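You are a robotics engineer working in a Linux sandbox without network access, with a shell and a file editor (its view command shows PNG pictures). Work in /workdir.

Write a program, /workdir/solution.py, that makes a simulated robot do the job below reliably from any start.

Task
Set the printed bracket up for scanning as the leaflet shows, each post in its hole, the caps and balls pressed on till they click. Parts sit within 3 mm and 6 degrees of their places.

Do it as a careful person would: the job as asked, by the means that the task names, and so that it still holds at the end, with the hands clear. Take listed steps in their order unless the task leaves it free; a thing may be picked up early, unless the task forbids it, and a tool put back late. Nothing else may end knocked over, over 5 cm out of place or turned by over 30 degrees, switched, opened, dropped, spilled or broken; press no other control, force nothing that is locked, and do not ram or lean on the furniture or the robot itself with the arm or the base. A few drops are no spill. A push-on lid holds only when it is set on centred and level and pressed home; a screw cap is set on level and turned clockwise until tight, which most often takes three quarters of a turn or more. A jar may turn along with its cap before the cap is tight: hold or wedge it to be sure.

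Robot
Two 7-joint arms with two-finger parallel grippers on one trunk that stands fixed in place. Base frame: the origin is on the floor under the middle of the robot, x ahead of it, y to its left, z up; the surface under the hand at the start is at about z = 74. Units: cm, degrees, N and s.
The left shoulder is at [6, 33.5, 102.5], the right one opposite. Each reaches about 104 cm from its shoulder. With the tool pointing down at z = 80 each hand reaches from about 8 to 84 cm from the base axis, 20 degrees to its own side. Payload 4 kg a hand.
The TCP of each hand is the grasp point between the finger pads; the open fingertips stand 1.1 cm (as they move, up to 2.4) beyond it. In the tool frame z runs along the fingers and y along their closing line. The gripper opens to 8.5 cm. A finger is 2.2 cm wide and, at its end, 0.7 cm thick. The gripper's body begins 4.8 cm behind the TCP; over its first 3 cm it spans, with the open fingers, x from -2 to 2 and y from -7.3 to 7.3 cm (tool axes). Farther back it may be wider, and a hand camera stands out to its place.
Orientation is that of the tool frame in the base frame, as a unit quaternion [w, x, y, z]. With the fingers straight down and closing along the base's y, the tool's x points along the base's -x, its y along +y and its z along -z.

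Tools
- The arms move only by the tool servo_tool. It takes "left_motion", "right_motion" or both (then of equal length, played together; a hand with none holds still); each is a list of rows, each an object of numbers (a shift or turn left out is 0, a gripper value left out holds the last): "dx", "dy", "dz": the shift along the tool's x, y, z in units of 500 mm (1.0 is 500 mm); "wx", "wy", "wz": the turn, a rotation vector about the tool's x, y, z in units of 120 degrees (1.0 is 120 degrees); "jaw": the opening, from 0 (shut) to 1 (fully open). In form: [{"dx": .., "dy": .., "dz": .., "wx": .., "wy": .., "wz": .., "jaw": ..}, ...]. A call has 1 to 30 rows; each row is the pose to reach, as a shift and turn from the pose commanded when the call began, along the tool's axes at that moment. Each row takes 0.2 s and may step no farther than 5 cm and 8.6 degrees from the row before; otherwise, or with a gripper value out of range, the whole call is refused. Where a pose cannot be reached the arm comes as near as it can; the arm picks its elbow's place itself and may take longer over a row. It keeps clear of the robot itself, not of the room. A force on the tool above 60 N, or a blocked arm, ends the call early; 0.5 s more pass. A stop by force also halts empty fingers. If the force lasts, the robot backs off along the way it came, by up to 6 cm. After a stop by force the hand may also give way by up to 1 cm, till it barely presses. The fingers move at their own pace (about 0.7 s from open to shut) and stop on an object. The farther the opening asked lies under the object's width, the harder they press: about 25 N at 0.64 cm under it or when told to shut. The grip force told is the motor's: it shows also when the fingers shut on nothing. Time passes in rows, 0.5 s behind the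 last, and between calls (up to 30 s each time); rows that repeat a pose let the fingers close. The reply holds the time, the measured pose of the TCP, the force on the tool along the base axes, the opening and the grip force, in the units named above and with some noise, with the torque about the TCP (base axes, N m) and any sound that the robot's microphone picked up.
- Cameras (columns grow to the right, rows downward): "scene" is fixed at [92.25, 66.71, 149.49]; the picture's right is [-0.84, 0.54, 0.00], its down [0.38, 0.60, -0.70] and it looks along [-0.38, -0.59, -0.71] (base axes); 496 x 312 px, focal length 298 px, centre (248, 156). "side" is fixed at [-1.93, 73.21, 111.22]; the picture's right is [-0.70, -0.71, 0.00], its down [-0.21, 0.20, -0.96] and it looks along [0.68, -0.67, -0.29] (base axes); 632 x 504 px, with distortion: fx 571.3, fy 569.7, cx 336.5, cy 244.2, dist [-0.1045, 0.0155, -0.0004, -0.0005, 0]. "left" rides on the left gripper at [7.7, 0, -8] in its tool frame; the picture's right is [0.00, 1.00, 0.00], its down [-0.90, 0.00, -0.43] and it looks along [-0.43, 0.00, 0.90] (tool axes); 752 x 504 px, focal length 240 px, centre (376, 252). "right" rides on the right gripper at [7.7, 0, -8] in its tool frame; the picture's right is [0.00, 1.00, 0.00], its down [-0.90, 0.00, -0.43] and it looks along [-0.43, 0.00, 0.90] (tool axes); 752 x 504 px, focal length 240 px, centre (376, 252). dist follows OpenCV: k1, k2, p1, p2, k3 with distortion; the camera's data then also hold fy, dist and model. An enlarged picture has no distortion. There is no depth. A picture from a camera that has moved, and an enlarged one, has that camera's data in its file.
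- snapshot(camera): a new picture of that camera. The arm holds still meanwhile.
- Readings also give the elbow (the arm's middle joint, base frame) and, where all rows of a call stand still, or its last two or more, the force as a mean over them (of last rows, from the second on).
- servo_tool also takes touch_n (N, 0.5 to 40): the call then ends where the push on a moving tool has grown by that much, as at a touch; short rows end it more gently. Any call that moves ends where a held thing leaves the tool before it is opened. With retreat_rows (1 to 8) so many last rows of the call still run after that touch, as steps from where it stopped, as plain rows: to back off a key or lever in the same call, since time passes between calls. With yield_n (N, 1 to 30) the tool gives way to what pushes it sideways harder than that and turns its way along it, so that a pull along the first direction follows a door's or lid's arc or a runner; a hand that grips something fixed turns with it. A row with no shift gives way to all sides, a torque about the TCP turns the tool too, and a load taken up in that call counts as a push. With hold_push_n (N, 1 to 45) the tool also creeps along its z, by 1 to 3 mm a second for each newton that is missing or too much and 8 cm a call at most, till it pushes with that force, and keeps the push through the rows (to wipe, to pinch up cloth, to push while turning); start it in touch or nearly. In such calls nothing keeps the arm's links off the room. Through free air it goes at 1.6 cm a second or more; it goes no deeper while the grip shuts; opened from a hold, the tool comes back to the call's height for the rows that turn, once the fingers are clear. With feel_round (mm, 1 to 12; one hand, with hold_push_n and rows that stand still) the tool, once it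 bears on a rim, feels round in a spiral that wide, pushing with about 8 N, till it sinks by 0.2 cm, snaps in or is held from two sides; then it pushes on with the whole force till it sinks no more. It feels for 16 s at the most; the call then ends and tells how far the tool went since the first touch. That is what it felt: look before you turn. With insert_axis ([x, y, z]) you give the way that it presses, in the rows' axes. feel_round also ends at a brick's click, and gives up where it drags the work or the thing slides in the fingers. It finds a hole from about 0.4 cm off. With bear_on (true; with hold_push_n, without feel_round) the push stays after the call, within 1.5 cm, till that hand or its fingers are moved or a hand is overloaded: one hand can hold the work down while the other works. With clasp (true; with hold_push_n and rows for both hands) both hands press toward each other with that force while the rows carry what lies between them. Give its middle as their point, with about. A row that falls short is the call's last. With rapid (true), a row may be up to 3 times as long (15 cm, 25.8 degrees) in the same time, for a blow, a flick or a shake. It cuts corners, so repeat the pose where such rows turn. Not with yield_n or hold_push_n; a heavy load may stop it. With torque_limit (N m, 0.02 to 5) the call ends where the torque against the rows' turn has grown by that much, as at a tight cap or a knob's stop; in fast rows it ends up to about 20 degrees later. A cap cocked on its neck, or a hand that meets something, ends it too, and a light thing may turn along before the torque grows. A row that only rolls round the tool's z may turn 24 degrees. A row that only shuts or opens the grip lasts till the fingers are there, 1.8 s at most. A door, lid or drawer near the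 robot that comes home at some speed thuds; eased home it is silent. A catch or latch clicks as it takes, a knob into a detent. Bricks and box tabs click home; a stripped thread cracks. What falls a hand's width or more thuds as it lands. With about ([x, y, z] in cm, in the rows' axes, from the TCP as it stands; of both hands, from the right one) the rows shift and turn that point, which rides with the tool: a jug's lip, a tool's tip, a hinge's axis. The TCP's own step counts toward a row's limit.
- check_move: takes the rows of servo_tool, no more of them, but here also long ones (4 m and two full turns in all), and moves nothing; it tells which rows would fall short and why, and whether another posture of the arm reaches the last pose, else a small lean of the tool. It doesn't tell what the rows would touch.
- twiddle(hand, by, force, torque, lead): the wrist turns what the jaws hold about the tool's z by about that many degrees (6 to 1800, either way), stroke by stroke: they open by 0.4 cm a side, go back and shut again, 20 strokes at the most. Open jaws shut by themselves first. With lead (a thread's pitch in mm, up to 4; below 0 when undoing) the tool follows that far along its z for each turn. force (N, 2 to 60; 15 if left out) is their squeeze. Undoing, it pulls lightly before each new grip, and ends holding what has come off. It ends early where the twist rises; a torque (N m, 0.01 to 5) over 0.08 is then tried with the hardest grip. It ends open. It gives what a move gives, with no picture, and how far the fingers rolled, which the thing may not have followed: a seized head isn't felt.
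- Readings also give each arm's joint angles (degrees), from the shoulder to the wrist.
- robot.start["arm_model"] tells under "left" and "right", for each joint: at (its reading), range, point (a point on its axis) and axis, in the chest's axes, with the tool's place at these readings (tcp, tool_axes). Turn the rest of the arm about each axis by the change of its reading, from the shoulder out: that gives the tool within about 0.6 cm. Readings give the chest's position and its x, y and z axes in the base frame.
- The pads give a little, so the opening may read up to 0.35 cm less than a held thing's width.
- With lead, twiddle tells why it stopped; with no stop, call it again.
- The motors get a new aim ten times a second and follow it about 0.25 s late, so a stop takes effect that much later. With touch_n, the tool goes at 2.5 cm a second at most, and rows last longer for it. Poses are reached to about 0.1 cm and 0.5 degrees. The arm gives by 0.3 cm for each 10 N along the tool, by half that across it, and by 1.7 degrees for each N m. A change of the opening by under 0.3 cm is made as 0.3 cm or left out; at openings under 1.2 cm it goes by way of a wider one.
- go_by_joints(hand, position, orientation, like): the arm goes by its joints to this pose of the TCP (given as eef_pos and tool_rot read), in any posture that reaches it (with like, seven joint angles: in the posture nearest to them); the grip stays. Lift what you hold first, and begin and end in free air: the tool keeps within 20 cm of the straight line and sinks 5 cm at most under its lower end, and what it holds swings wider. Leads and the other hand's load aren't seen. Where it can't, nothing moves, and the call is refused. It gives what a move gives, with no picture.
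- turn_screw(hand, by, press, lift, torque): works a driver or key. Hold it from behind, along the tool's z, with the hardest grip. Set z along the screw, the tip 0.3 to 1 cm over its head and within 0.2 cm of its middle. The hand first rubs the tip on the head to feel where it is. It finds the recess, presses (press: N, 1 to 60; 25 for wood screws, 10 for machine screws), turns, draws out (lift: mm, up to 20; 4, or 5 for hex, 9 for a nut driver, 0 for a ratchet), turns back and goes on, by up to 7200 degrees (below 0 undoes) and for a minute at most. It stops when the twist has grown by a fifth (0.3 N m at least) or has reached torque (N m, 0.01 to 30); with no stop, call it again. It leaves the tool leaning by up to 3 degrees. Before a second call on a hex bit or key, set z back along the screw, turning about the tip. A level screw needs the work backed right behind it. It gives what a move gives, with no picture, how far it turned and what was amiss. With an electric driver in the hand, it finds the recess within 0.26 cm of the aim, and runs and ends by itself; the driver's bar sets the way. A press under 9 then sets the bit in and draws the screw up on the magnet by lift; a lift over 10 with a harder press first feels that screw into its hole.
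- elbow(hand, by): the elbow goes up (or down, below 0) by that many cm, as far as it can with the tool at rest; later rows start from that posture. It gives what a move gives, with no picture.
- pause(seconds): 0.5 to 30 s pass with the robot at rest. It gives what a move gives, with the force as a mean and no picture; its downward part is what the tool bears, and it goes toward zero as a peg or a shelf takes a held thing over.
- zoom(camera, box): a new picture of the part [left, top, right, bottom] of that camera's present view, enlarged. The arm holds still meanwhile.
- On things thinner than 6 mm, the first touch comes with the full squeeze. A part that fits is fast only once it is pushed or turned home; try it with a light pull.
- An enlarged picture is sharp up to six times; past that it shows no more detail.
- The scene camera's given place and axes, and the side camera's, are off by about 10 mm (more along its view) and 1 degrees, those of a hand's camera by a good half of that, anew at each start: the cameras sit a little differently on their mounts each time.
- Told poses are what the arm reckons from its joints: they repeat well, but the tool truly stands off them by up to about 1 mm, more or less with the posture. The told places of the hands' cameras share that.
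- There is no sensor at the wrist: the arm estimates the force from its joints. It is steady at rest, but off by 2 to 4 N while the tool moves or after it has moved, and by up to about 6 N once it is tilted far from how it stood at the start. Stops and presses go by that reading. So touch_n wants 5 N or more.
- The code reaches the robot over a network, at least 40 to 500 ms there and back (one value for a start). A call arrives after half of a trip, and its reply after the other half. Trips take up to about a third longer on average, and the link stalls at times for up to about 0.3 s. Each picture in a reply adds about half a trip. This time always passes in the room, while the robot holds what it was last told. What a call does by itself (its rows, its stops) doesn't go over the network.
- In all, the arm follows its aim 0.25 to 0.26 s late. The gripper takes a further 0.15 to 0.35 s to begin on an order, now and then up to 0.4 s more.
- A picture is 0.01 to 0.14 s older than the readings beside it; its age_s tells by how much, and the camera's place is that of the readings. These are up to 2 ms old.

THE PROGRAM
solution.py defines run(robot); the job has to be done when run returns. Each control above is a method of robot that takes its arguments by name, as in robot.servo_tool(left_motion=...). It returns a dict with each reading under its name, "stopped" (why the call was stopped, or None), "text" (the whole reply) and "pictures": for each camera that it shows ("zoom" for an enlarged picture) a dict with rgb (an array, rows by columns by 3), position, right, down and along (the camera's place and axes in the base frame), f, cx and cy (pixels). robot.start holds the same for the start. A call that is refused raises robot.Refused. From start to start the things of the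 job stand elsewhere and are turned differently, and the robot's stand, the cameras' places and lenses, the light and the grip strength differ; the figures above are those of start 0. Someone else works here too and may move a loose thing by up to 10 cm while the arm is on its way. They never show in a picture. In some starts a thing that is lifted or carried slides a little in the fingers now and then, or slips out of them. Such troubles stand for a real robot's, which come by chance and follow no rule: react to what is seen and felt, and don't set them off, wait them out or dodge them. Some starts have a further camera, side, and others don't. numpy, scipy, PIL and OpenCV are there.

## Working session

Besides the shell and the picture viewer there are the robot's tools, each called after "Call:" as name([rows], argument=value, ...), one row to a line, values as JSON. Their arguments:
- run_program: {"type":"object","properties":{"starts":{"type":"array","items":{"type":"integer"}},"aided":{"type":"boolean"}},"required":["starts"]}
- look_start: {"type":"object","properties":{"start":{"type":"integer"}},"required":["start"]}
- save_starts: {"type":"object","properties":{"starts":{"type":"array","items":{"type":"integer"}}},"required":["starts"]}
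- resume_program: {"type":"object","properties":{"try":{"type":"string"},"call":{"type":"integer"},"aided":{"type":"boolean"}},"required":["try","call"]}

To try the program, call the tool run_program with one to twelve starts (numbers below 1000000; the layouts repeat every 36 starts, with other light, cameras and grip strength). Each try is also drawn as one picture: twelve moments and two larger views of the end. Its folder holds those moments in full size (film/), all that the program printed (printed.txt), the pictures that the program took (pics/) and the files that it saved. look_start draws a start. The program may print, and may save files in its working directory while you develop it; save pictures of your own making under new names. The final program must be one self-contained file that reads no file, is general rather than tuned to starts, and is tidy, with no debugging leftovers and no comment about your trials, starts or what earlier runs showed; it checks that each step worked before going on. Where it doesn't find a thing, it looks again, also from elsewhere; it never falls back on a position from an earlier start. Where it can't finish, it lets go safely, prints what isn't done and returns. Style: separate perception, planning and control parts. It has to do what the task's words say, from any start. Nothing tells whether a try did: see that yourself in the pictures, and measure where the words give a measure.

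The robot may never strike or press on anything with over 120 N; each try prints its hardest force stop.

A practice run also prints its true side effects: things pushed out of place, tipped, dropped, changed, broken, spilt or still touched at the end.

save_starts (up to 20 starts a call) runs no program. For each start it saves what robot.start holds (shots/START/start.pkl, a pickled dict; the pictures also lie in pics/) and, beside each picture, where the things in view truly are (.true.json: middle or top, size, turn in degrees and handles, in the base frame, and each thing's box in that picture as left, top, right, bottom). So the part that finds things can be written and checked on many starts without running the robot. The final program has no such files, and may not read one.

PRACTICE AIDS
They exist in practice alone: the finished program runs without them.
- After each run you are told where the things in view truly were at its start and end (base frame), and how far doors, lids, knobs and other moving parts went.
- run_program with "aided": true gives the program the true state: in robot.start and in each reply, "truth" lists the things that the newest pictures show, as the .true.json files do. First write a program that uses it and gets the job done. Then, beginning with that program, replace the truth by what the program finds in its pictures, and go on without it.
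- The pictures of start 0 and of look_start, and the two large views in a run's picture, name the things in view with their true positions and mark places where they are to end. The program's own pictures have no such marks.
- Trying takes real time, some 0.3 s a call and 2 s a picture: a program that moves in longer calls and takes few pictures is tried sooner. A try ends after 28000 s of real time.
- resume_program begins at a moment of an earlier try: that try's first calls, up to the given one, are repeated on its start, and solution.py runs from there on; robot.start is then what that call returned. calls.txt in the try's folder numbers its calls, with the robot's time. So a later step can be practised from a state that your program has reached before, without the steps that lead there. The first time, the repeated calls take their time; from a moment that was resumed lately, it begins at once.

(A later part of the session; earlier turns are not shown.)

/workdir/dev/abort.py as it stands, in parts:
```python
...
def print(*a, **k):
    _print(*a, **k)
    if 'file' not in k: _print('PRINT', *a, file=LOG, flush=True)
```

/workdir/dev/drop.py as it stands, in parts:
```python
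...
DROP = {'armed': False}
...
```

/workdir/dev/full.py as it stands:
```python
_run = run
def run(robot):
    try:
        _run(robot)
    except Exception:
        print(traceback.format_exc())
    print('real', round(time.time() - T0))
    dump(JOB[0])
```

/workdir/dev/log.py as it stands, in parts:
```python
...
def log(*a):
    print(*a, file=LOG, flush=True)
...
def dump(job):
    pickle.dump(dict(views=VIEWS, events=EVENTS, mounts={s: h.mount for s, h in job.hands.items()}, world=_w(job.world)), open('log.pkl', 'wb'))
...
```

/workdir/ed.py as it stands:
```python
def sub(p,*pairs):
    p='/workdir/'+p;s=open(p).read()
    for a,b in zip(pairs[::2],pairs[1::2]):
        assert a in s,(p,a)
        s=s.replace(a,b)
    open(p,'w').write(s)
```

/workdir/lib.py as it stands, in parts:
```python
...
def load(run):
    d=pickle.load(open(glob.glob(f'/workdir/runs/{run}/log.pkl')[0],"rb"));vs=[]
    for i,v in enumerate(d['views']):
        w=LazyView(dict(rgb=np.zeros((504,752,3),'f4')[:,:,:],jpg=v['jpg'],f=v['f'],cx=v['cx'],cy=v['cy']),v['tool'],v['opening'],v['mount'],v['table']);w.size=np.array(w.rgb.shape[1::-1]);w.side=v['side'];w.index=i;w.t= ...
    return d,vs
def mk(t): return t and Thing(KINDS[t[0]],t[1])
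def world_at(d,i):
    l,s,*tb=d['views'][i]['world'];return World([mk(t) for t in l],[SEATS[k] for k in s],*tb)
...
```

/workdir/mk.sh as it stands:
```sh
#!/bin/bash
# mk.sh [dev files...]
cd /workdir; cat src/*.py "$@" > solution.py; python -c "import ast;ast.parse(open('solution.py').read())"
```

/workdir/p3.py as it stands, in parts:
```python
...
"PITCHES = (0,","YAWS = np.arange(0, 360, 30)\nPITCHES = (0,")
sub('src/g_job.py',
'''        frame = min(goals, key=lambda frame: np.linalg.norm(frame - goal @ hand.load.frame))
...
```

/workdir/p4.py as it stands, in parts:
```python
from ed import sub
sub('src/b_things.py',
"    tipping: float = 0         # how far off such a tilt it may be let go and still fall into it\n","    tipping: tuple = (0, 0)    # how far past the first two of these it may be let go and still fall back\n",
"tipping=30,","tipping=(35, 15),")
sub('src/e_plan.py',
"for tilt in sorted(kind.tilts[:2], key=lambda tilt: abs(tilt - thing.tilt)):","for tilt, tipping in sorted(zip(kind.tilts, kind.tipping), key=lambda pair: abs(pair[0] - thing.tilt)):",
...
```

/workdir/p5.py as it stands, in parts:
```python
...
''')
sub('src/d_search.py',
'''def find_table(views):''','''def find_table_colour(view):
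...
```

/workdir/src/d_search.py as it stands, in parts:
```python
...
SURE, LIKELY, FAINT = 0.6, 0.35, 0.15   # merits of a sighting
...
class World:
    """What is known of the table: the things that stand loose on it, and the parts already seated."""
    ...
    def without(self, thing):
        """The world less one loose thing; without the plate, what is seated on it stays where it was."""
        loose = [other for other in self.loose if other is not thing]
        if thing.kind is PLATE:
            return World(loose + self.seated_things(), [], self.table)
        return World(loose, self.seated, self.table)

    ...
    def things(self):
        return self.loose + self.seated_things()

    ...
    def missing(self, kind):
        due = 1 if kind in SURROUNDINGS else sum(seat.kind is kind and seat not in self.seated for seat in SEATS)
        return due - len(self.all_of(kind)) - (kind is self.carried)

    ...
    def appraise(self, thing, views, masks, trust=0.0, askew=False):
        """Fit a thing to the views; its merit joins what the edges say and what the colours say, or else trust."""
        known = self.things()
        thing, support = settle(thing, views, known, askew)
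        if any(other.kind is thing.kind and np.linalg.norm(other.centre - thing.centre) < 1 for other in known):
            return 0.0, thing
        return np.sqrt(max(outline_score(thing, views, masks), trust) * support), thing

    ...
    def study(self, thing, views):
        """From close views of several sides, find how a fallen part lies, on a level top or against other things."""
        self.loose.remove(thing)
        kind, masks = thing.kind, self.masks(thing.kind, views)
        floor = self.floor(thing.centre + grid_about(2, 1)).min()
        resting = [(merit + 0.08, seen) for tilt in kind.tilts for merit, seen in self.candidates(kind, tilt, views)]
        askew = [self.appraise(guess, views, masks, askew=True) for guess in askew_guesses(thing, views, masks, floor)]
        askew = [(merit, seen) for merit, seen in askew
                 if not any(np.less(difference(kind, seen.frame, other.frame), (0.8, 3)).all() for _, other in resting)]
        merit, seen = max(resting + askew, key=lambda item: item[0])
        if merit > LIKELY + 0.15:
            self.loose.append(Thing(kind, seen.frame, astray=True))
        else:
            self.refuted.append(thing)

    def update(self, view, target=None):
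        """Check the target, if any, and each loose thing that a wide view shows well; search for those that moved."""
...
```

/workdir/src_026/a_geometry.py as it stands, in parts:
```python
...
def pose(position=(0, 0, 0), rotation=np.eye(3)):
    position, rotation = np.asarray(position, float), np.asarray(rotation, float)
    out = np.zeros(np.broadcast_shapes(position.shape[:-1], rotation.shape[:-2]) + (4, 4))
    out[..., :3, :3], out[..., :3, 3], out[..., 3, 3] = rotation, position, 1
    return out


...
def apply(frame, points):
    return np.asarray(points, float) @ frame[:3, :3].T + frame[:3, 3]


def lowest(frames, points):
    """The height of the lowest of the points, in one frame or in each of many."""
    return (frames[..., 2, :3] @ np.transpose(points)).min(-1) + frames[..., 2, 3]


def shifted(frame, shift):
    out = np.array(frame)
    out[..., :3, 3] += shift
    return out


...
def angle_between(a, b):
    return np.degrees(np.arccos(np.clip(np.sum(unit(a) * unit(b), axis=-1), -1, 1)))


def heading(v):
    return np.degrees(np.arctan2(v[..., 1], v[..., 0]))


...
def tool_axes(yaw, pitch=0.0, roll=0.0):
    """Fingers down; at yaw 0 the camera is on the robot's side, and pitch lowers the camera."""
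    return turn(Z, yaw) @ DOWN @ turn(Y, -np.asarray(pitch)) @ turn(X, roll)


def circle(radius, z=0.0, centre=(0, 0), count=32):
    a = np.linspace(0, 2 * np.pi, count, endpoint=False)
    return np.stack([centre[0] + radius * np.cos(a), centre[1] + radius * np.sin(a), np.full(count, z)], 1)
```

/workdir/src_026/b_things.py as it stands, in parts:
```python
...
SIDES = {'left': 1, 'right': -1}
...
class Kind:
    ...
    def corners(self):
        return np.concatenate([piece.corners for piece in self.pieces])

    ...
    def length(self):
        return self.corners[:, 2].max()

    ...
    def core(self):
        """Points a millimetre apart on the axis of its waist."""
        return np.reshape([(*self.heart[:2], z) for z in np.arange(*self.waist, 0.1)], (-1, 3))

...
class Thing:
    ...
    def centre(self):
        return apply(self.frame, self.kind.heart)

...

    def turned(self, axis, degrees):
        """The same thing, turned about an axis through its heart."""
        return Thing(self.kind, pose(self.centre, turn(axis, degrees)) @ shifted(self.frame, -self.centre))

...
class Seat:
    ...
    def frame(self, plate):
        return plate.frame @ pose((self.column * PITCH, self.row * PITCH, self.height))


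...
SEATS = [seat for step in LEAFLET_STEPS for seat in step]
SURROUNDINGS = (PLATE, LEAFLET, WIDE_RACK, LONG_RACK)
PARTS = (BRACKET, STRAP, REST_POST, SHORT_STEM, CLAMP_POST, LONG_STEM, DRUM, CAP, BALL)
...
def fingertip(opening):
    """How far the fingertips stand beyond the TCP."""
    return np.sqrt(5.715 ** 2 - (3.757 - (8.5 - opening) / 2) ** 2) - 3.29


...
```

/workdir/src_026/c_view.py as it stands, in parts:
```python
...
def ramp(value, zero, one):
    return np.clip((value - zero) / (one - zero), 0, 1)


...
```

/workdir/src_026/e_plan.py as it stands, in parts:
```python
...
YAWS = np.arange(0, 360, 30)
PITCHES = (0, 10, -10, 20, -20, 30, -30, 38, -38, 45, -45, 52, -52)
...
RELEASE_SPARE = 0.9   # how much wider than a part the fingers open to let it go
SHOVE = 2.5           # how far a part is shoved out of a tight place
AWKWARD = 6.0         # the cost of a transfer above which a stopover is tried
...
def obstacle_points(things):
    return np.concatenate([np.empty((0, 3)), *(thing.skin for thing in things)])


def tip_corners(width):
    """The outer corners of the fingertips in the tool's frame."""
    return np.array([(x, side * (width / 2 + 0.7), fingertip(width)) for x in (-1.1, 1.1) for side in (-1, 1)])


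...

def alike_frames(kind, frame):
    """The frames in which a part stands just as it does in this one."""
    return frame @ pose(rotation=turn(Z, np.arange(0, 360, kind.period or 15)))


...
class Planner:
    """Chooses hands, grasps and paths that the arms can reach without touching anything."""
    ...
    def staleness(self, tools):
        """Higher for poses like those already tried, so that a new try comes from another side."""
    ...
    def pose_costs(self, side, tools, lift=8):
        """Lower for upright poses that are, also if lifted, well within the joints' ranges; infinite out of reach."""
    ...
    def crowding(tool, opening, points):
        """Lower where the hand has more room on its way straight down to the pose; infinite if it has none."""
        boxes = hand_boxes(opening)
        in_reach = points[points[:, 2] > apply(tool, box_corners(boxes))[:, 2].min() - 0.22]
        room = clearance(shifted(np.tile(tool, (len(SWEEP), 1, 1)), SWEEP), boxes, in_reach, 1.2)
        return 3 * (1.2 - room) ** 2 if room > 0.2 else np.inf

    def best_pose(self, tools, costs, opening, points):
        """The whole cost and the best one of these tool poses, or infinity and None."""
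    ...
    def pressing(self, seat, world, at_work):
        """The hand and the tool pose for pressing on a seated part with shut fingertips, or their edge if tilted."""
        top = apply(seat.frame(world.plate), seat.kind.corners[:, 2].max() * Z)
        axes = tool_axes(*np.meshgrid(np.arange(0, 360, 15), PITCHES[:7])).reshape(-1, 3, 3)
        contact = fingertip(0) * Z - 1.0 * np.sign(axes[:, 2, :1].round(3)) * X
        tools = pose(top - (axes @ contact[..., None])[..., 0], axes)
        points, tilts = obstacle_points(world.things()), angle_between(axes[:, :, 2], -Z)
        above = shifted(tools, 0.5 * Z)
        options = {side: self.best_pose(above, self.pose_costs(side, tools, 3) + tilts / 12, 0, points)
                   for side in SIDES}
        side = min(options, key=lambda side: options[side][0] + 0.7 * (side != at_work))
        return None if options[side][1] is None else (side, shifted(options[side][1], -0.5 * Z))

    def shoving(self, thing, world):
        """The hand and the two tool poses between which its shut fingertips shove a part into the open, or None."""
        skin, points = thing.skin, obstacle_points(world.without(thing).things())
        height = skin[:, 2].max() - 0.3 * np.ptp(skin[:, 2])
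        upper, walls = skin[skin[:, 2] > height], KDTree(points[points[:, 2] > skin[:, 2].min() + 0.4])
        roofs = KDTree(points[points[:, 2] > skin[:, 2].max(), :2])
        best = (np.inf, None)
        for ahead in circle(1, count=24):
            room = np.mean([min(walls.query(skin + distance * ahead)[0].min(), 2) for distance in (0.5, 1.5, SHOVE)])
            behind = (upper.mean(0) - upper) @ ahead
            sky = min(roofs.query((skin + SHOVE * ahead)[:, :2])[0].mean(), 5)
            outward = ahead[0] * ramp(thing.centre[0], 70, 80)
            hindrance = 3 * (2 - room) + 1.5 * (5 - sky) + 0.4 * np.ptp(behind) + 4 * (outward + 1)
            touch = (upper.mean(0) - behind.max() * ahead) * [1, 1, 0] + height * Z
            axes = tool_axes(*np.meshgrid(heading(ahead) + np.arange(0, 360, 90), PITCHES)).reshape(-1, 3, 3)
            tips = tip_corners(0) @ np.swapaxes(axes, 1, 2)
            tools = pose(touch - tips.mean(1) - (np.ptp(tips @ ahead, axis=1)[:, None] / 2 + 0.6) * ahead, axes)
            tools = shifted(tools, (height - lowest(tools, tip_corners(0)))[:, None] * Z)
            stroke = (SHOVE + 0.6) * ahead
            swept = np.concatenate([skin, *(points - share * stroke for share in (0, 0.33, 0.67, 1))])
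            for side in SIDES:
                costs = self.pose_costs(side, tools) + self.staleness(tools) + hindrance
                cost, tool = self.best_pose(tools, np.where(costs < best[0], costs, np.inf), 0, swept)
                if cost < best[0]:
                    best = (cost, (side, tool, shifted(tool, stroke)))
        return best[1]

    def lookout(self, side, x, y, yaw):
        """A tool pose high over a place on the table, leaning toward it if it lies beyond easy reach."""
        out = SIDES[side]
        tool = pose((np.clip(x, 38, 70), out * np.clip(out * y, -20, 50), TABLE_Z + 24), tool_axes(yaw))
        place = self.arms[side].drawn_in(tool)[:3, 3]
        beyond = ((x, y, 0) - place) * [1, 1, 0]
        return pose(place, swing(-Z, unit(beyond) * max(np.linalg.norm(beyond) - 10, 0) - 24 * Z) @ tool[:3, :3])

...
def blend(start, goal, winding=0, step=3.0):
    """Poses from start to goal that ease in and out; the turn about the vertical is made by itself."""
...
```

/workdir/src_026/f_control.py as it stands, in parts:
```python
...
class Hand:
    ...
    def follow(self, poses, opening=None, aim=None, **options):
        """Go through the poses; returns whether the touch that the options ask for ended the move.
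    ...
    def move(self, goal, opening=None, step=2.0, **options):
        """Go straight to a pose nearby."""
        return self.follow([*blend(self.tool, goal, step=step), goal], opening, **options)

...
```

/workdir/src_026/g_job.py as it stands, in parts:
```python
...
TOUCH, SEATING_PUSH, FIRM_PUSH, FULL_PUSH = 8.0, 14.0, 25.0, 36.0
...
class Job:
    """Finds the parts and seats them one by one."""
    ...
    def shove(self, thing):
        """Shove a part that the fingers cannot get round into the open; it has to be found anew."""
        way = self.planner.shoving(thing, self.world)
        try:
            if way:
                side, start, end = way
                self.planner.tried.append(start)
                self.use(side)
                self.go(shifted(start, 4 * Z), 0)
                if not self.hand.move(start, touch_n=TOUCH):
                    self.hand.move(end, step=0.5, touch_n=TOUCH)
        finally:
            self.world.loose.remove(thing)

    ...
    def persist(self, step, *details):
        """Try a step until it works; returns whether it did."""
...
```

```bash
cd /workdir && python - <<'E'
from ed import sub
s=open('src/e_plan.py').read()
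a=s.index("    def shoving(self, thing, world):"); b=s.index("    def lookout(")
s=s[:a]+'''    def shoving(self, thing, world):
        """The hand and the two tool poses between which its shut fingertips move a part into the open, or None."""
        points = obstacle_points(world.without(thing).things())
        on_top = tips_on_top(thing)
        on_top = on_top[[self.crowding(tool, 0, points) < np.inf for tool in on_top]]
        best = (np.inf, None)
        for ahead, hindrance in ways_out(thing, points):
            stroke = SHOVE * ahead
            swept = np.concatenate([points - share * stroke for share in (0, 0.33, 0.67, 1)])
            behind, awkwardness = tips_behind(thing, ahead)
            options = [(behind, awkwardness, np.concatenate([thing.skin, swept])), (on_top, 2.0, swept)]
            for (tools, extra, obstacles), side in product(options, SIDES):
                costs = self.pose_costs(side, tools) + self.staleness(tools) + hindrance + extra
                cost, tool = self.best_pose(tools, np.where(costs < best[0], costs, np.inf), 0, obstacles)
                if cost < best[0]:
                    best = (cost, (side, tool, shifted(tool, stroke)))
        return best[1]

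'''+s[b:]
open('src/e_plan.py','w').write(s)
sub('src/e_plan.py',
'''def alike_frames(kind, frame):''',
'''def tips_at(point, yaws, pitches):
    """Tool poses whose shut fingertips, or their lower edge if they are tilted, stand on the point."""
    axes = tool_axes(*np.meshgrid(yaws, pitches)).reshape(-1, 3, 3)
    contact = fingertip(0) * Z - np.sign(axes[:, 2, :1].round(3)) * X
    return pose(point - (axes @ contact[..., None])[..., 0], axes)


def tips_on_top(thing):
    """Tool poses whose shut fingertips press on a part just hard enough to drag it along."""
    skin, tools = thing.skin, []
    for point in apply(thing.frame, [thing.kind.heart, *thing.kind.core[-5::-35]]):
        under = skin[np.linalg.norm((skin - point)[:, :2], axis=1) < 1.0]
        tools.append(tips_at((*point[:2], under[:, 2].max(initial=point[2]) - 0.45), YAWS, PITCHES[:9]))
    return np.concatenate(tools)


def tips_behind(thing, ahead):
    """Tool poses whose shut fingertips stand just behind a part, and the cost of shoving it along its length."""
    skin = thing.skin
    height = skin[:, 2].max() - 0.3 * np.ptp(skin[:, 2])
    upper = skin[skin[:, 2] > height]
    behind = (upper.mean(0) - upper) @ ahead
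    axes = tool_axes(*np.meshgrid(heading(ahead) + np.arange(0, 360, 90), PITCHES)).reshape(-1, 3, 3)
    tips = tip_corners(0) @ np.swapaxes(axes, 1, 2)
    gap = behind.max() + np.ptp(tips @ ahead, axis=1)[:, None] / 2 + 0.6
    tools = pose(upper.mean(0) - tips.mean(1) - gap * ahead, axes)
    return shifted(tools, (height - lowest(tools, tip_corners(0)))[:, None] * Z), 0.4 * np.ptp(behind)


def ways_out(thing, points):
    """Level directions in which a part might be moved into the open, each with how much hinders that."""
    skin = thing.skin
    walls = KDTree(points[points[:, 2] > skin[:, 2].min() + 0.4])
    roofs = KDTree(points[points[:, 2] > skin[:, 2].max(), :2])
    for ahead in circle(1, count=24):
        room = np.mean([min(walls.query(skin + distance * ahead)[0].min(), 2) for distance in (0.5, 1.5, 2.5)])
        sky = min(roofs.query((skin + 2.5 * ahead)[:, :2])[0].mean(), 5)
        outward = ahead[0] * ramp(thing.centre[0], 70, 80)
        yield ahead, 3 * (2 - room) + 1.5 * (5 - sky) + 4 * (outward + 1)


def alike_frames(kind, frame):''',
'''        """The hand and the tool pose for pressing on a seated part with shut fingertips, or their edge if tilted."""''',
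'''        """The hand and the tool pose for pressing on a seated part with shut fingertips, or None."""''',
'''        top = apply(seat.frame(world.plate), seat.kind.corners[:, 2].max() * Z)
        axes = tool_axes(*np.meshgrid(np.arange(0, 360, 15), PITCHES[:7])).reshape(-1, 3, 3)
        contact = fingertip(0) * Z - 1.0 * np.sign(axes[:, 2, :1].round(3)) * X
        tools = pose(top - (axes @ contact[..., None])[..., 0], axes)
        points, tilts = obstacle_points(world.things()), angle_between(axes[:, :, 2], -Z)
''',
'''        tools = tips_at(apply(seat.frame(world.plate), seat.kind.length * Z), np.arange(0, 360, 15), PITCHES[:7])
        points, tilts = obstacle_points(world.things()), angle_between(tools[:, :3, 2], -Z)
''',
"SHOVE = 2.5           # how far a part is shoved out of a tight place", "SHOVE = 3.1           # how far the fingertips go to move a part out of a tight place")
sub('src/d_search.py', "        if merit > LIKELY + 0.15:\n", "        if merit > LIKELY + 0.05:\n")
sub('src/g_job.py',
'''        """Shove a part that the fingers cannot get round into the open; it has to be found anew."""''',
'''        """Shove or drag a part that the fingers cannot get round into the open; it has to be found anew."""''',
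'''                if not self.hand.move(start, touch_n=TOUCH):
                    self.hand.move(end, step=0.5, touch_n=TOUCH)
''',
'''                path = [*blend(self.hand.tool, start, step=1.0), *blend(start, end, step=0.5), end]
                self.hand.follow(path, touch_n=SEATING_PUSH)
''')
E
cat > tsh.py <<'E'
exec(open('lib.py').read())
import sys
st=pickle.load(open(glob.glob('shots/0/start.pkl')[0],'rb'))
P=Planner(dict(st))
for r in sys.argv[1:]:
    d,vs=load(r); seen=set()
    t=open(f'runs/{r}/log.txt').read().split('\n')
    for n,l in enumerate(t):
        if 'SHOVE' in l or (r=='028_start47' and 'view 408 ' in l):
            i=int([x for x in t[:n+1] if x.startswith('  view')][-1].split()[1])
            e=[e for e in d['events'] if e[0]=='study' and e[1]<=i][-1]
            th=mk(e[3] or e[2]); key=(th.kind.name,*np.round(th.centre[:2]/3))
            if key in seen: continue
            seen.add(key)
            W=world_at(d,i); W.loose=[x for x in W.loose if not(x.kind is th.kind and np.linalg.norm(x.centre-mk(e[2]).centre)<1)]+[th]
            t0=time.time(); w=P.shoving(th,W)
            if w:
                tip=apply(w[1],fingertip(0)*Z); top=np.linalg.norm((th.skin-tip)[:,:2],axis=1).min()<0.5
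                print(r,i,th.kind.name,th.centre,round(th.tilt),'was','None' in l,'->',w[0],'TOP' if top else 'behind',tip,'tilt',round(angle_between(w[1][:3,2],-Z)),(w[2]-w[1])[:2,3],round(time.time()-t0))
            else: print(r,i,th.kind.name,th.centre,'None',round(time.time()-t0))
E
python tsh.py $(ls runs | grep -E "^0(17|28)")
```

```text
017_start15 103 clamp post [55.19 -1.62 75.26] 74 was True -> left TOP [55.19 -2.56 76.36] tilt 20 [-3.1  0. ] 14
017_start15 118 clamp post [55.21 -1.46 75.85] 87 was False -> right TOP [55.18 -2.26 76.36] tilt 0 [-3.1  0. ] 2
017_start16 181 cap [38.98 12.73 75.11] 90 was False -> right TOP [38.41 13.65 75.96] tilt 10 [-1.55  2.68] 9
017_start16 268 long stem [52.27  8.81 76.84] 93 was False -> right behind [56.5   3.36 77.83] tilt 20 [-2.19  2.19] 9
017_start17 311 ball [63.15 -6.   77.28] 101 was False -> right TOP [62.3  -5.5  78.41] tilt 10 [-2.68 -1.55] 9
017_start17 316 ball [63.92 -7.88 77.26] 146 was False -> right TOP [63.92 -7.88 79.13] tilt 0 [-3.1  0. ] 6
017_start18 205 cap [68.62  5.47 77.15] None 11
017_start18 267 short stem [56.43  2.12 74.82] 97 was False -> right TOP [55.57  2.61 75.27] tilt 10 [-3.1  0. ] 4
017_start18 361 long stem [59.85 23.73 74.31] None 9
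017_start19 190 strap [55.99  3.31 76.54] 79 was False -> left behind [51.99  1.24 77.53] tilt 0 [0.8  2.99] 1
028_start42 314 ball [93.91 21.8  76.19] None 1
028_start47 163 strap [50.56 -5.69 78.47] 90 was False -> left TOP [50.56 -5.69 79.27] tilt 0 [-3.1  0. ] 1
028_start47 387 ball [98.97 26.38 75.4 ] None 0
028_start47 408 ball [48.17  1.75 78.21] None 21
028_start47 534 ball [91.65 21.88 75.4 ] None 1
028_start48 171 cap [62.64 -1.86 76.83] 0 was True -> right TOP [61.79 -1.36 77.33] tilt 10 [-3.1  0. ] 10
028_start49 227 long stem [ 45.69 -13.14  76.9 ] 93 was False -> left TOP [ 44.39 -11.28  77.5 ] tilt 30 [-3.1  0. ] 18
028_start49 255 long stem [ 44.73 -13.51  76.9 ] 93 was False -> left TOP [ 43.35 -11.86  77.34] tilt 20 [-2.99  0.8 ] 15
```

```bash
cd /workdir && ls shots | sort -n | tr '\n' ' ' | cut -c1-400; cat > dev/resume_t.py <<'E'

RUN, VIEW, SEAT_LIST = '__RUN__', __VIEW__, __SEATS__
def run(robot):
    d = pickle.load(open(f'/workdir/runs/{RUN}/log.pkl', 'rb'))
    saved = pickle.load(open(f"/workdir/shots/{RUN.split('start')[1]}/start.pkl", 'rb'))
    class Proxy:
        start = saved
        def __getattr__(self, name): return getattr(robot, name)
    job = Job(Proxy())
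    job.planner.readings.update({k: v for k, v in robot.pause(seconds=0.5).items() if k != 'pictures'})
    kinds = {k.name: k for k in SURROUNDINGS + PARTS}
    loose, seated, table = d['views'][VIEW]['world']
    job.world = World([Thing(kinds[n], f) for n, f in loose], [SEATS[k] for k in seated], table)
    job.clicked = set(job.world.seated)
    for side, hand in job.hands.items(): hand.mount = d['mounts'][side]
    job.hand = job.hands[d['views'][VIEW]['side']]
    try:
        for i in SEAT_LIST: print(i, job.persist(job.place, SEATS[i]))
        job.persist(job.withdraw)
    except Exception:
        print(traceback.format_exc())
    dump(job)
E
cat > mkres.sh <<'E'
#!/bin/bash
# mkres.sh run view "[seats]" : builds the program and prints the call to resume at
sed "s/__RUN__/$1/; s/__VIEW__/$2/; s/__SEATS__/$3/" dev/resume_t.py > dev/_r.py; ./mk.sh dev/log.py dev/_r.py
awk -v n=$2 '$4=="snapshot"||$4=="zoom"{k++; if(k==n-1) print "call", $0}' runs/$1/calls.txt
python -c "import pickle;print(pickle.load(open('runs/$1/log.pkl','rb'))['views'][$2]['t'])"
E
chmod +x mkres.sh; ./mkres.sh 028_start48 171 "[8]"
```

```text
0 1 2 3 4 5 6 7 8 9 10 11 12 13 14 15 16 17 18 19 20 21 22 23 24 25 26 27 28 29 30 31 32 33 34 35 
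call 461 1090.4 s zoom
1090.3
```

Call:
save_starts(starts=[47,48,49])

```text
shots/47: start.pkl, pics/000_scene.true.json, pics/000_right.true.json, pics/000_left.true.json, pics/000_side.true.json
shots/48: start.pkl, pics/000_scene.true.json, pics/000_right.true.json, pics/000_left.true.json, pics/000_side.true.json
shots/49: start.pkl, pics/000_scene.true.json, pics/000_right.true.json, pics/000_left.true.json, pics/000_side.true.json
```

Call:
resume_program(try="028_start48", call=461)

```text
start 48: the program ran to its end; ended at 1381 s after 90 calls; force stops 0; side effects: none; picture: runs/030_start48/film.png
truly, at the start (base frame, cm): hole plate middle [68.5, -2.7, 75.0], turned 173.0 degrees; rest post middle [74.5, 15.8, 76.1], turned 142.0 degrees; rest post middle [64.6, 31.5, 76.1], turned 148.0 degrees; rest post middle [64.6, 38.2, 76.1], turned -59.0 degrees; clamp post middle [44.6, 3.5, 76.9], turned -121.0 degrees; clamp post middle [47.7, -13.9, 76.9], turned -137.0 degrees; printed bracket middle [83.2, 29.2, 75.7], turned -116.0 degrees; clamp strap middle [55.6, -35.3, 74.5], turned -102.0 degrees; long stem middle [47.1, -25.1, 79.2], turned -86.0 degrees; long stem middle [47.7, -34.2, 79.2], turned -86.0 degrees; short stem middle [73.8, -28.8, 76.5], turned -52.0 degrees; target drum middle [59.4, -45.3, 75.9], turned 158.0 degrees; clamp cap middle [47.7, 27.7, 74.8], turned 98.0 degrees; clamp cap middle [69.3, 15.2, 74.8], turned -83.0 degrees; reference ball middle [63.5, -33.9, 75.3], turned -31.0 degrees; reference ball middle [45.4, -4.2, 75.3], turned 141.0 degrees
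truly, at the end (base frame, cm): hole plate middle [68.5, -2.7, 75.0], turned 173.0 degrees; rest post middle [72.9, -1.1, 76.9], turned 135.0 degrees; rest post middle [64.6, -0.1, 76.9], turned -101.0 degrees; rest post middle [67.7, -8.9, 76.9], turned 56.0 degrees; clamp post middle [64.0, -4.3, 77.7], turned -18.0 degrees; clamp post middle [72.3, -5.3, 77.7], turned 117.0 degrees; printed bracket middle [68.3, -4.7, 79.5], turned 173.0 degrees; clamp strap middle [68.1, -4.8, 79.1], turned -6.0 degrees; long stem middle [47.1, -25.1, 79.2], turned -86.0 degrees; long stem middle [47.7, -34.2, 79.2], turned -86.0 degrees; short stem middle [73.8, -28.8, 76.5], turned -52.0 degrees; target drum middle [59.4, -45.3, 75.9], turned 158.0 degrees; clamp cap middle [64.0, -4.3, 80.4], turned -148.0 degrees; clamp cap middle [72.3, -5.3, 80.4], turned -11.0 degrees; reference ball middle [63.5, -33.9, 75.3], turned -31.0 degrees; reference ball middle [45.4, -4.2, 75.3], turned 141.0 degrees
8 True
```

```bash
cd /workdir; cat > dg.sh <<'E'
#!/bin/bash
grep -E "SEAT|DROP|PRINT Set|STUDY|SHOVE|LOST|way|found|GONE|on seat|touch_n': 14" runs/$1/log.txt | sed "s/np.float64//g; s/array//g; s/  */ /g; s/\[ /[/g; s/PRINT Setback: //; s/ real.*//; s/ rot\[[^]]*\]//; s/ missing.*//; s/{'touch_n': 14.0}//; s/\([0-9]\.[0-9]\)[0-9]/\1/g" | cut -c1-120 | head -${2:-40} | tr '\n' ';'; echo
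E
chmod +x dg.sh; ./dg.sh $(ls runs | tail -1)
```

```text
SEAT 8 cap #0; way None; STUDY cap [62.5 -1.8 76.8] 0 -> [(([62.6, -1.8, 76.8]), 0)] 0.5; way None; SHOVE [62.6 -1.8 76.8] ('right', ([62.1, -1.5, 79.7 ]), ([59.0, -1.5, 79.7 ])); t1152 r n13  at[59.1 -1.5 79.7] e[0.0 0.0 0.0] r0.2 w0.0 g27.2 F[1.1, -0.3, -1.5];there is no way to take a cap.;SEAT 8 cap #1; on seat cap None sup0.1/0.1; found cap[62. -3.3 77.2]/90; way None; STUDY cap [62.0 -3.2 77.2 ] 90 -> [(([62. , -3.2, 77.2]), 90)] 0.4; way None; SHOVE [62. -3.2 77.2] ('right', ([61.4, -3.2, 80.4]), ([58.4, -2.4, 80.4])); t1212 r n12  at[58.3 -2.4 80.4] e[-0.0 -0.0 0.0] r0.3 w0.0 g27.5 F[2.0, -0.4, -1.5];there is no way to take a cap.;SEAT 8 cap #2; on seat cap None sup0.1/0.2; found cap[61.2 -3. 77.2]/90; way None; STUDY cap [61.2 -3.0 77.2 ] 90 -> [(([61.1, -2.9, 77.1]), 90)] 0.6; way left cost2.5 tilt0 at[60.6 -3.0 78.8] open3.4 STOPOVER; LOST [60.3, -3.0, 81.9] 1.6 None ; LOST [46.7, 6.1, 79.8] 1.6 None ; LOST [46.5, 5.9, 78.2] 1.6 None ; LOST [46.6, 6.0, 76.9] 1.6 stopped in row 10 (left hand): the force on the tool changed by as much as was asked; the co; found cap[47.3 6.1 75.1]/90; way right cost2.1 tilt20 at[47.1 7.4 76.9 ] open4.0 STOPOVER; found cap[47.1 5.6 74.8]/0; way right cost0.1 tilt0 at[47.1 5.5 76.6] open4.0 ; t1367 r n15  at[64.0 -4.3 82.4] e[0.2 0.1 1.6] r0.5 w2.2 g34.0 F[0.6, -0.9, 0.7] stopped in row 13 : TOUCH; on seat cap [-0.0 0.0 -0.0] sup0.6/0.2;
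```

```bash
cd /workdir && ./mkres.sh 028_start49 227 "[12]"
```

```text
call 610 1393.6 s zoom
1393.5
```

Call:
resume_program(try="028_start49", call=610)

```text
start 49: the program ran to its end; ended at 1965 s after 156 calls; force stops 0; side effects: none; picture: runs/031_start49/film.png
truly, at the start (base frame, cm): hole plate middle [52.3, -10.6, 75.0], turned 180.0 degrees; rest post middle [38.7, 6.4, 76.1], turned 141.0 degrees; rest post middle [50.3, 26.9, 76.1], turned -52.0 degrees; rest post middle [90.1, 33.2, 76.1], turned 53.0 degrees; clamp post middle [50.4, 19.5, 76.9], turned -178.0 degrees; clamp post middle [63.5, 1.7, 76.9], turned -179.0 degrees; printed bracket middle [76.5, 13.9, 75.7], turned -125.0 degrees; clamp strap middle [80.5, -1.8, 74.5], turned -142.0 degrees; long stem middle [55.3, -24.6, 79.2], turned -87.0 degrees; long stem middle [55.8, -33.8, 79.2], turned -87.0 degrees; short stem middle [66.8, -41.4, 76.5], turned -31.0 degrees; target drum middle [74.8, -14.0, 75.9], turned -3.0 degrees; clamp cap middle [52.6, 32.0, 74.8], turned 170.0 degrees; clamp cap middle [70.0, 32.4, 74.8], turned 13.0 degrees; reference ball middle [74.2, -31.4, 75.3], turned -85.0 degrees; reference ball middle [67.9, -29.0, 75.3], turned 108.0 degrees
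truly, at the end (base frame, cm): hole plate middle [52.3, -10.6, 75.0], turned 180.0 degrees; rest post middle [48.2, -8.4, 76.9], turned -46.0 degrees; rest post middle [56.6, -8.5, 76.9], turned -112.0 degrees; rest post middle [52.3, -16.9, 76.9], turned 164.0 degrees; clamp post middle [48.1, -12.6, 77.7], turned 56.0 degrees; clamp post middle [56.5, -12.7, 77.7], turned -165.0 degrees; printed bracket middle [52.4, -12.5, 79.5], turned 179.0 degrees; clamp strap middle [52.3, -12.6, 79.1], turned -1.0 degrees; long stem middle [60.7, -17.0, 79.4], turned -147.0 degrees; long stem middle [58.6, -22.5, 76.8], turned -24.0 degrees; short stem middle [56.6, -4.3, 77.3], turned -102.0 degrees; target drum middle [43.9, -16.8, 76.7], turned -171.0 degrees; clamp cap middle [48.1, -12.6, 80.4], turned 156.0 degrees; clamp cap middle [56.5, -12.7, 80.4], turned -27.0 degrees; reference ball middle [74.2, -31.4, 75.3], turned -85.0 degrees; reference ball middle [67.9, -29.0, 75.3], turned 108.0 degrees
12 True
```

```bash
cd /workdir; ./dg.sh $(ls runs | tail -1)
```

```text
SEAT 12 long stem #0; way None; STUDY long stem [45.6 -13.0 76.9] 93 -> [(([45.6, -13.1, 76.9]), 93)] 0.5; way None; SHOVE [45.6 -13.1 76.9] ('left', ([43.3, -11.8, 79.6]), ([40.2, -11.8, 79.6])); t1459 l n12  at[40.2 -11.8 79.6] e[0.0 -0.0 0.0] r0.3 w0.0 g19.5 F[3.8, -0.5, -0.9];there is no way to take a long stem.;SEAT 12 long stem #1; found long stem[44.6 -13.1 76.9]/93; way None; STUDY long stem [44.6 -13.1 76.9] 93 -> [(([45.0, -13.1, 76.8]), 93)] 0.6; way None; SHOVE [45.0 -13.1 76.8] ('left', ([49.3, -18.2, 80.0]), ([47.1, -16.0, 80.0])); t1533 l n12  at[47.1 -16.0 80.0] e[-0.0 0.0 0.0] r0.3 w0.0 g19.6 F[1.3, -0.5, -0.4];there is no way to take a long stem.;SEAT 12 long stem #2; found long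 stem[44.2 -12.3 76.9]/93; way None; STUDY long stem [44.1 -12.3 76.9] 93 -> [(([43.4, -8.6 , 81.5]), 0)] 0.7; way right cost0.4 tilt0 at[43.9 -8.4 84.9 ] open3.1 ; t1607 r n17  at[60.9 -16.8 83.4] e[0.2 0.1 0.7] r0.5 w1.2 g24.9 F[-0.6, 3.4, 16.7];the long stem did not go into its seat.;SEAT 12 long stem #3; t1621 r n15  at[60.3 -17.3 83.4 ] e[0.1 -0.0 0.5] r0.1 w1.2 g24.9 F[-0.6, 1.1, 10.1]; on seat long stem None sup0.1/0.1;the long stem does not stand on its seat.;SEAT 12 long stem #4; on seat long stem None sup0.1/0.2; found long stem[44.2 -12.4 77. ]/93; way None; STUDY long stem [44.2 -12.4 76.9] 93 -> [] 0.6; found long stem[44.2 -12.3 76.9]/93; way None; STUDY long stem [44.1 -12.3 76.9] 93 -> [] 0.7; found long stem[44.2 -12.3 76.9]/93; way None; STUDY long stem [44.2 -12.3 76.9] 93 -> [(([44.2, -12.3, 76.8]), 93)] 0.7; way None; SHOVE [44.2 -12.3 76.8] ('left', ([44.0, -12.6, 79.7 ]), ([41.3, -11.0, 79.7 ])); t1766 l n12  at[41.5 -11.1 79.9] e[0.1 -0.0 0.2] r0.6 w0.0 g19.9 F[2.4, -2.2, 4.3];
```

```bash
cd /workdir && python - <<'E'
from ed import sub
sub('src/b_things.py',
'''    def turned(self, axis, degrees):''',
'''    def overlaps(self, other):
        """Whether it takes up the same room as another thing of its kind."""
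        if other.kind is not self.kind:
            return False
        own, others = (apply(thing.frame, [self.kind.heart, *self.kind.core]) for thing in (self, other))
        return np.linalg.norm(own[:, None] - others, axis=2).min() < 0.7 * self.kind.width

    def turned(self, axis, degrees):''')
sub('src/d_search.py',
"        if any(other.kind is thing.kind and np.linalg.norm(other.centre - thing.centre) < 1 for other in known):",
"        if any(map(thing.overlaps, known)):")
sub('src/e_plan.py',
'''def tips_behind(thing, ahead):
    """Tool poses whose shut fingertips stand just behind a part, and the cost of shoving it along its length."""
    skin = thing.skin
    height = skin[:, 2].max() - 0.3 * np.ptp(skin[:, 2])
''',
'''def tips_behind(thing, ahead, share):
    """Tool poses whose shut fingertips stand behind a part, that share of its height up, and their cost."""
    skin = thing.skin
    height = skin[:, 2].min() + share * np.ptp(skin[:, 2])
''',
"[:, None] * Z), 0.4 * np.ptp(behind)", "[:, None] * Z), 0.4 * np.ptp(behind) + 4 * share",
'''            behind, awkwardness = tips_behind(thing, ahead)
            options = [(behind, awkwardness, np.concatenate([thing.skin, swept])), (on_top, 2.0, swept)]
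            for (tools, extra, obstacles), side in product(options, SIDES):
''',
'''            with_thing = np.concatenate([thing.skin, swept])
            options = [(*tips_behind(thing, ahead, share), with_thing) for share in (0.4, 0.7)] + [(on_top, 8, swept)]
            for (tools, extra, obstacles), side in product(options, SIDES):
''')
E
python tsh.py $(ls runs | grep -E "^0(17|28)") | cut -c1-140
```

```text
017_start15 103 clamp post [55.19 -1.62 75.26] 74 was True -> left TOP [55.19 -2.56 76.36] tilt 20 [-3.1  0. ] 28
017_start15 118 clamp post [55.21 -1.46 75.85] 87 was False -> right behind [57.33 -1.92 76.43] tilt 10 [-3.1  0. ] 13
017_start16 181 cap [38.98 12.73 75.11] 90 was False -> right TOP [38.41 13.65 75.96] tilt 10 [-1.55  2.68] 28
017_start16 268 long stem [52.27  8.81 76.84] 93 was False -> right behind [56.85  7.7  76.84] tilt 0 [-3.1  0. ] 22
017_start17 311 ball [63.15 -6.   77.28] 101 was False -> right TOP [62.3  -5.5  78.41] tilt 10 [-2.68 -1.55] 19
017_start17 316 ball [63.92 -7.88 77.26] 146 was False -> right TOP [63.92 -7.88 79.13] tilt 0 [-3.1  0. ] 13
017_start18 205 cap [68.62  5.47 77.15] None 25
017_start18 267 short stem [56.43  2.12 74.82] 97 was False -> right behind [55.89  5.36 74.81] tilt 0 [ 0.  -3.1] 10
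017_start18 361 long stem [59.85 23.73 74.31] None 22
017_start19 190 strap [55.99  3.31 76.54] 79 was False -> left behind [51.99  1.24 77.53] tilt 0 [0.8  2.99] 3
028_start42 314 ball [93.91 21.8  76.19] None 2
028_start47 163 strap [50.56 -5.69 78.47] 90 was False -> right behind [52.89 -9.11 77.98] tilt 0 [-0.8   2.99] 2
028_start47 387 ball [98.97 26.38 75.4 ] None 1
028_start47 408 ball [48.17  1.75 78.21] None 50
028_start47 534 ball [91.65 21.88 75.4 ] None 2
028_start48 171 cap [62.64 -1.86 76.83] 0 was True -> right TOP [61.79 -1.36 77.33] tilt 10 [-3.1  0. ] 22
028_start49 227 long stem [ 45.69 -13.14  76.9 ] 93 was False -> right behind [ 49.52 -18.69  77.09] tilt 10 [-1.55  2.68] 42
028_start49 255 long stem [ 44.73 -13.51  76.9 ] 93 was False -> left TOP [ 43.35 -11.86  77.34] tilt 20 [-2.99  0.8 ] 38
```

```bash
cd /workdir && ./mk.sh dev/log.py dev/full.py dev/drop.py
```

```text
(no output)
```

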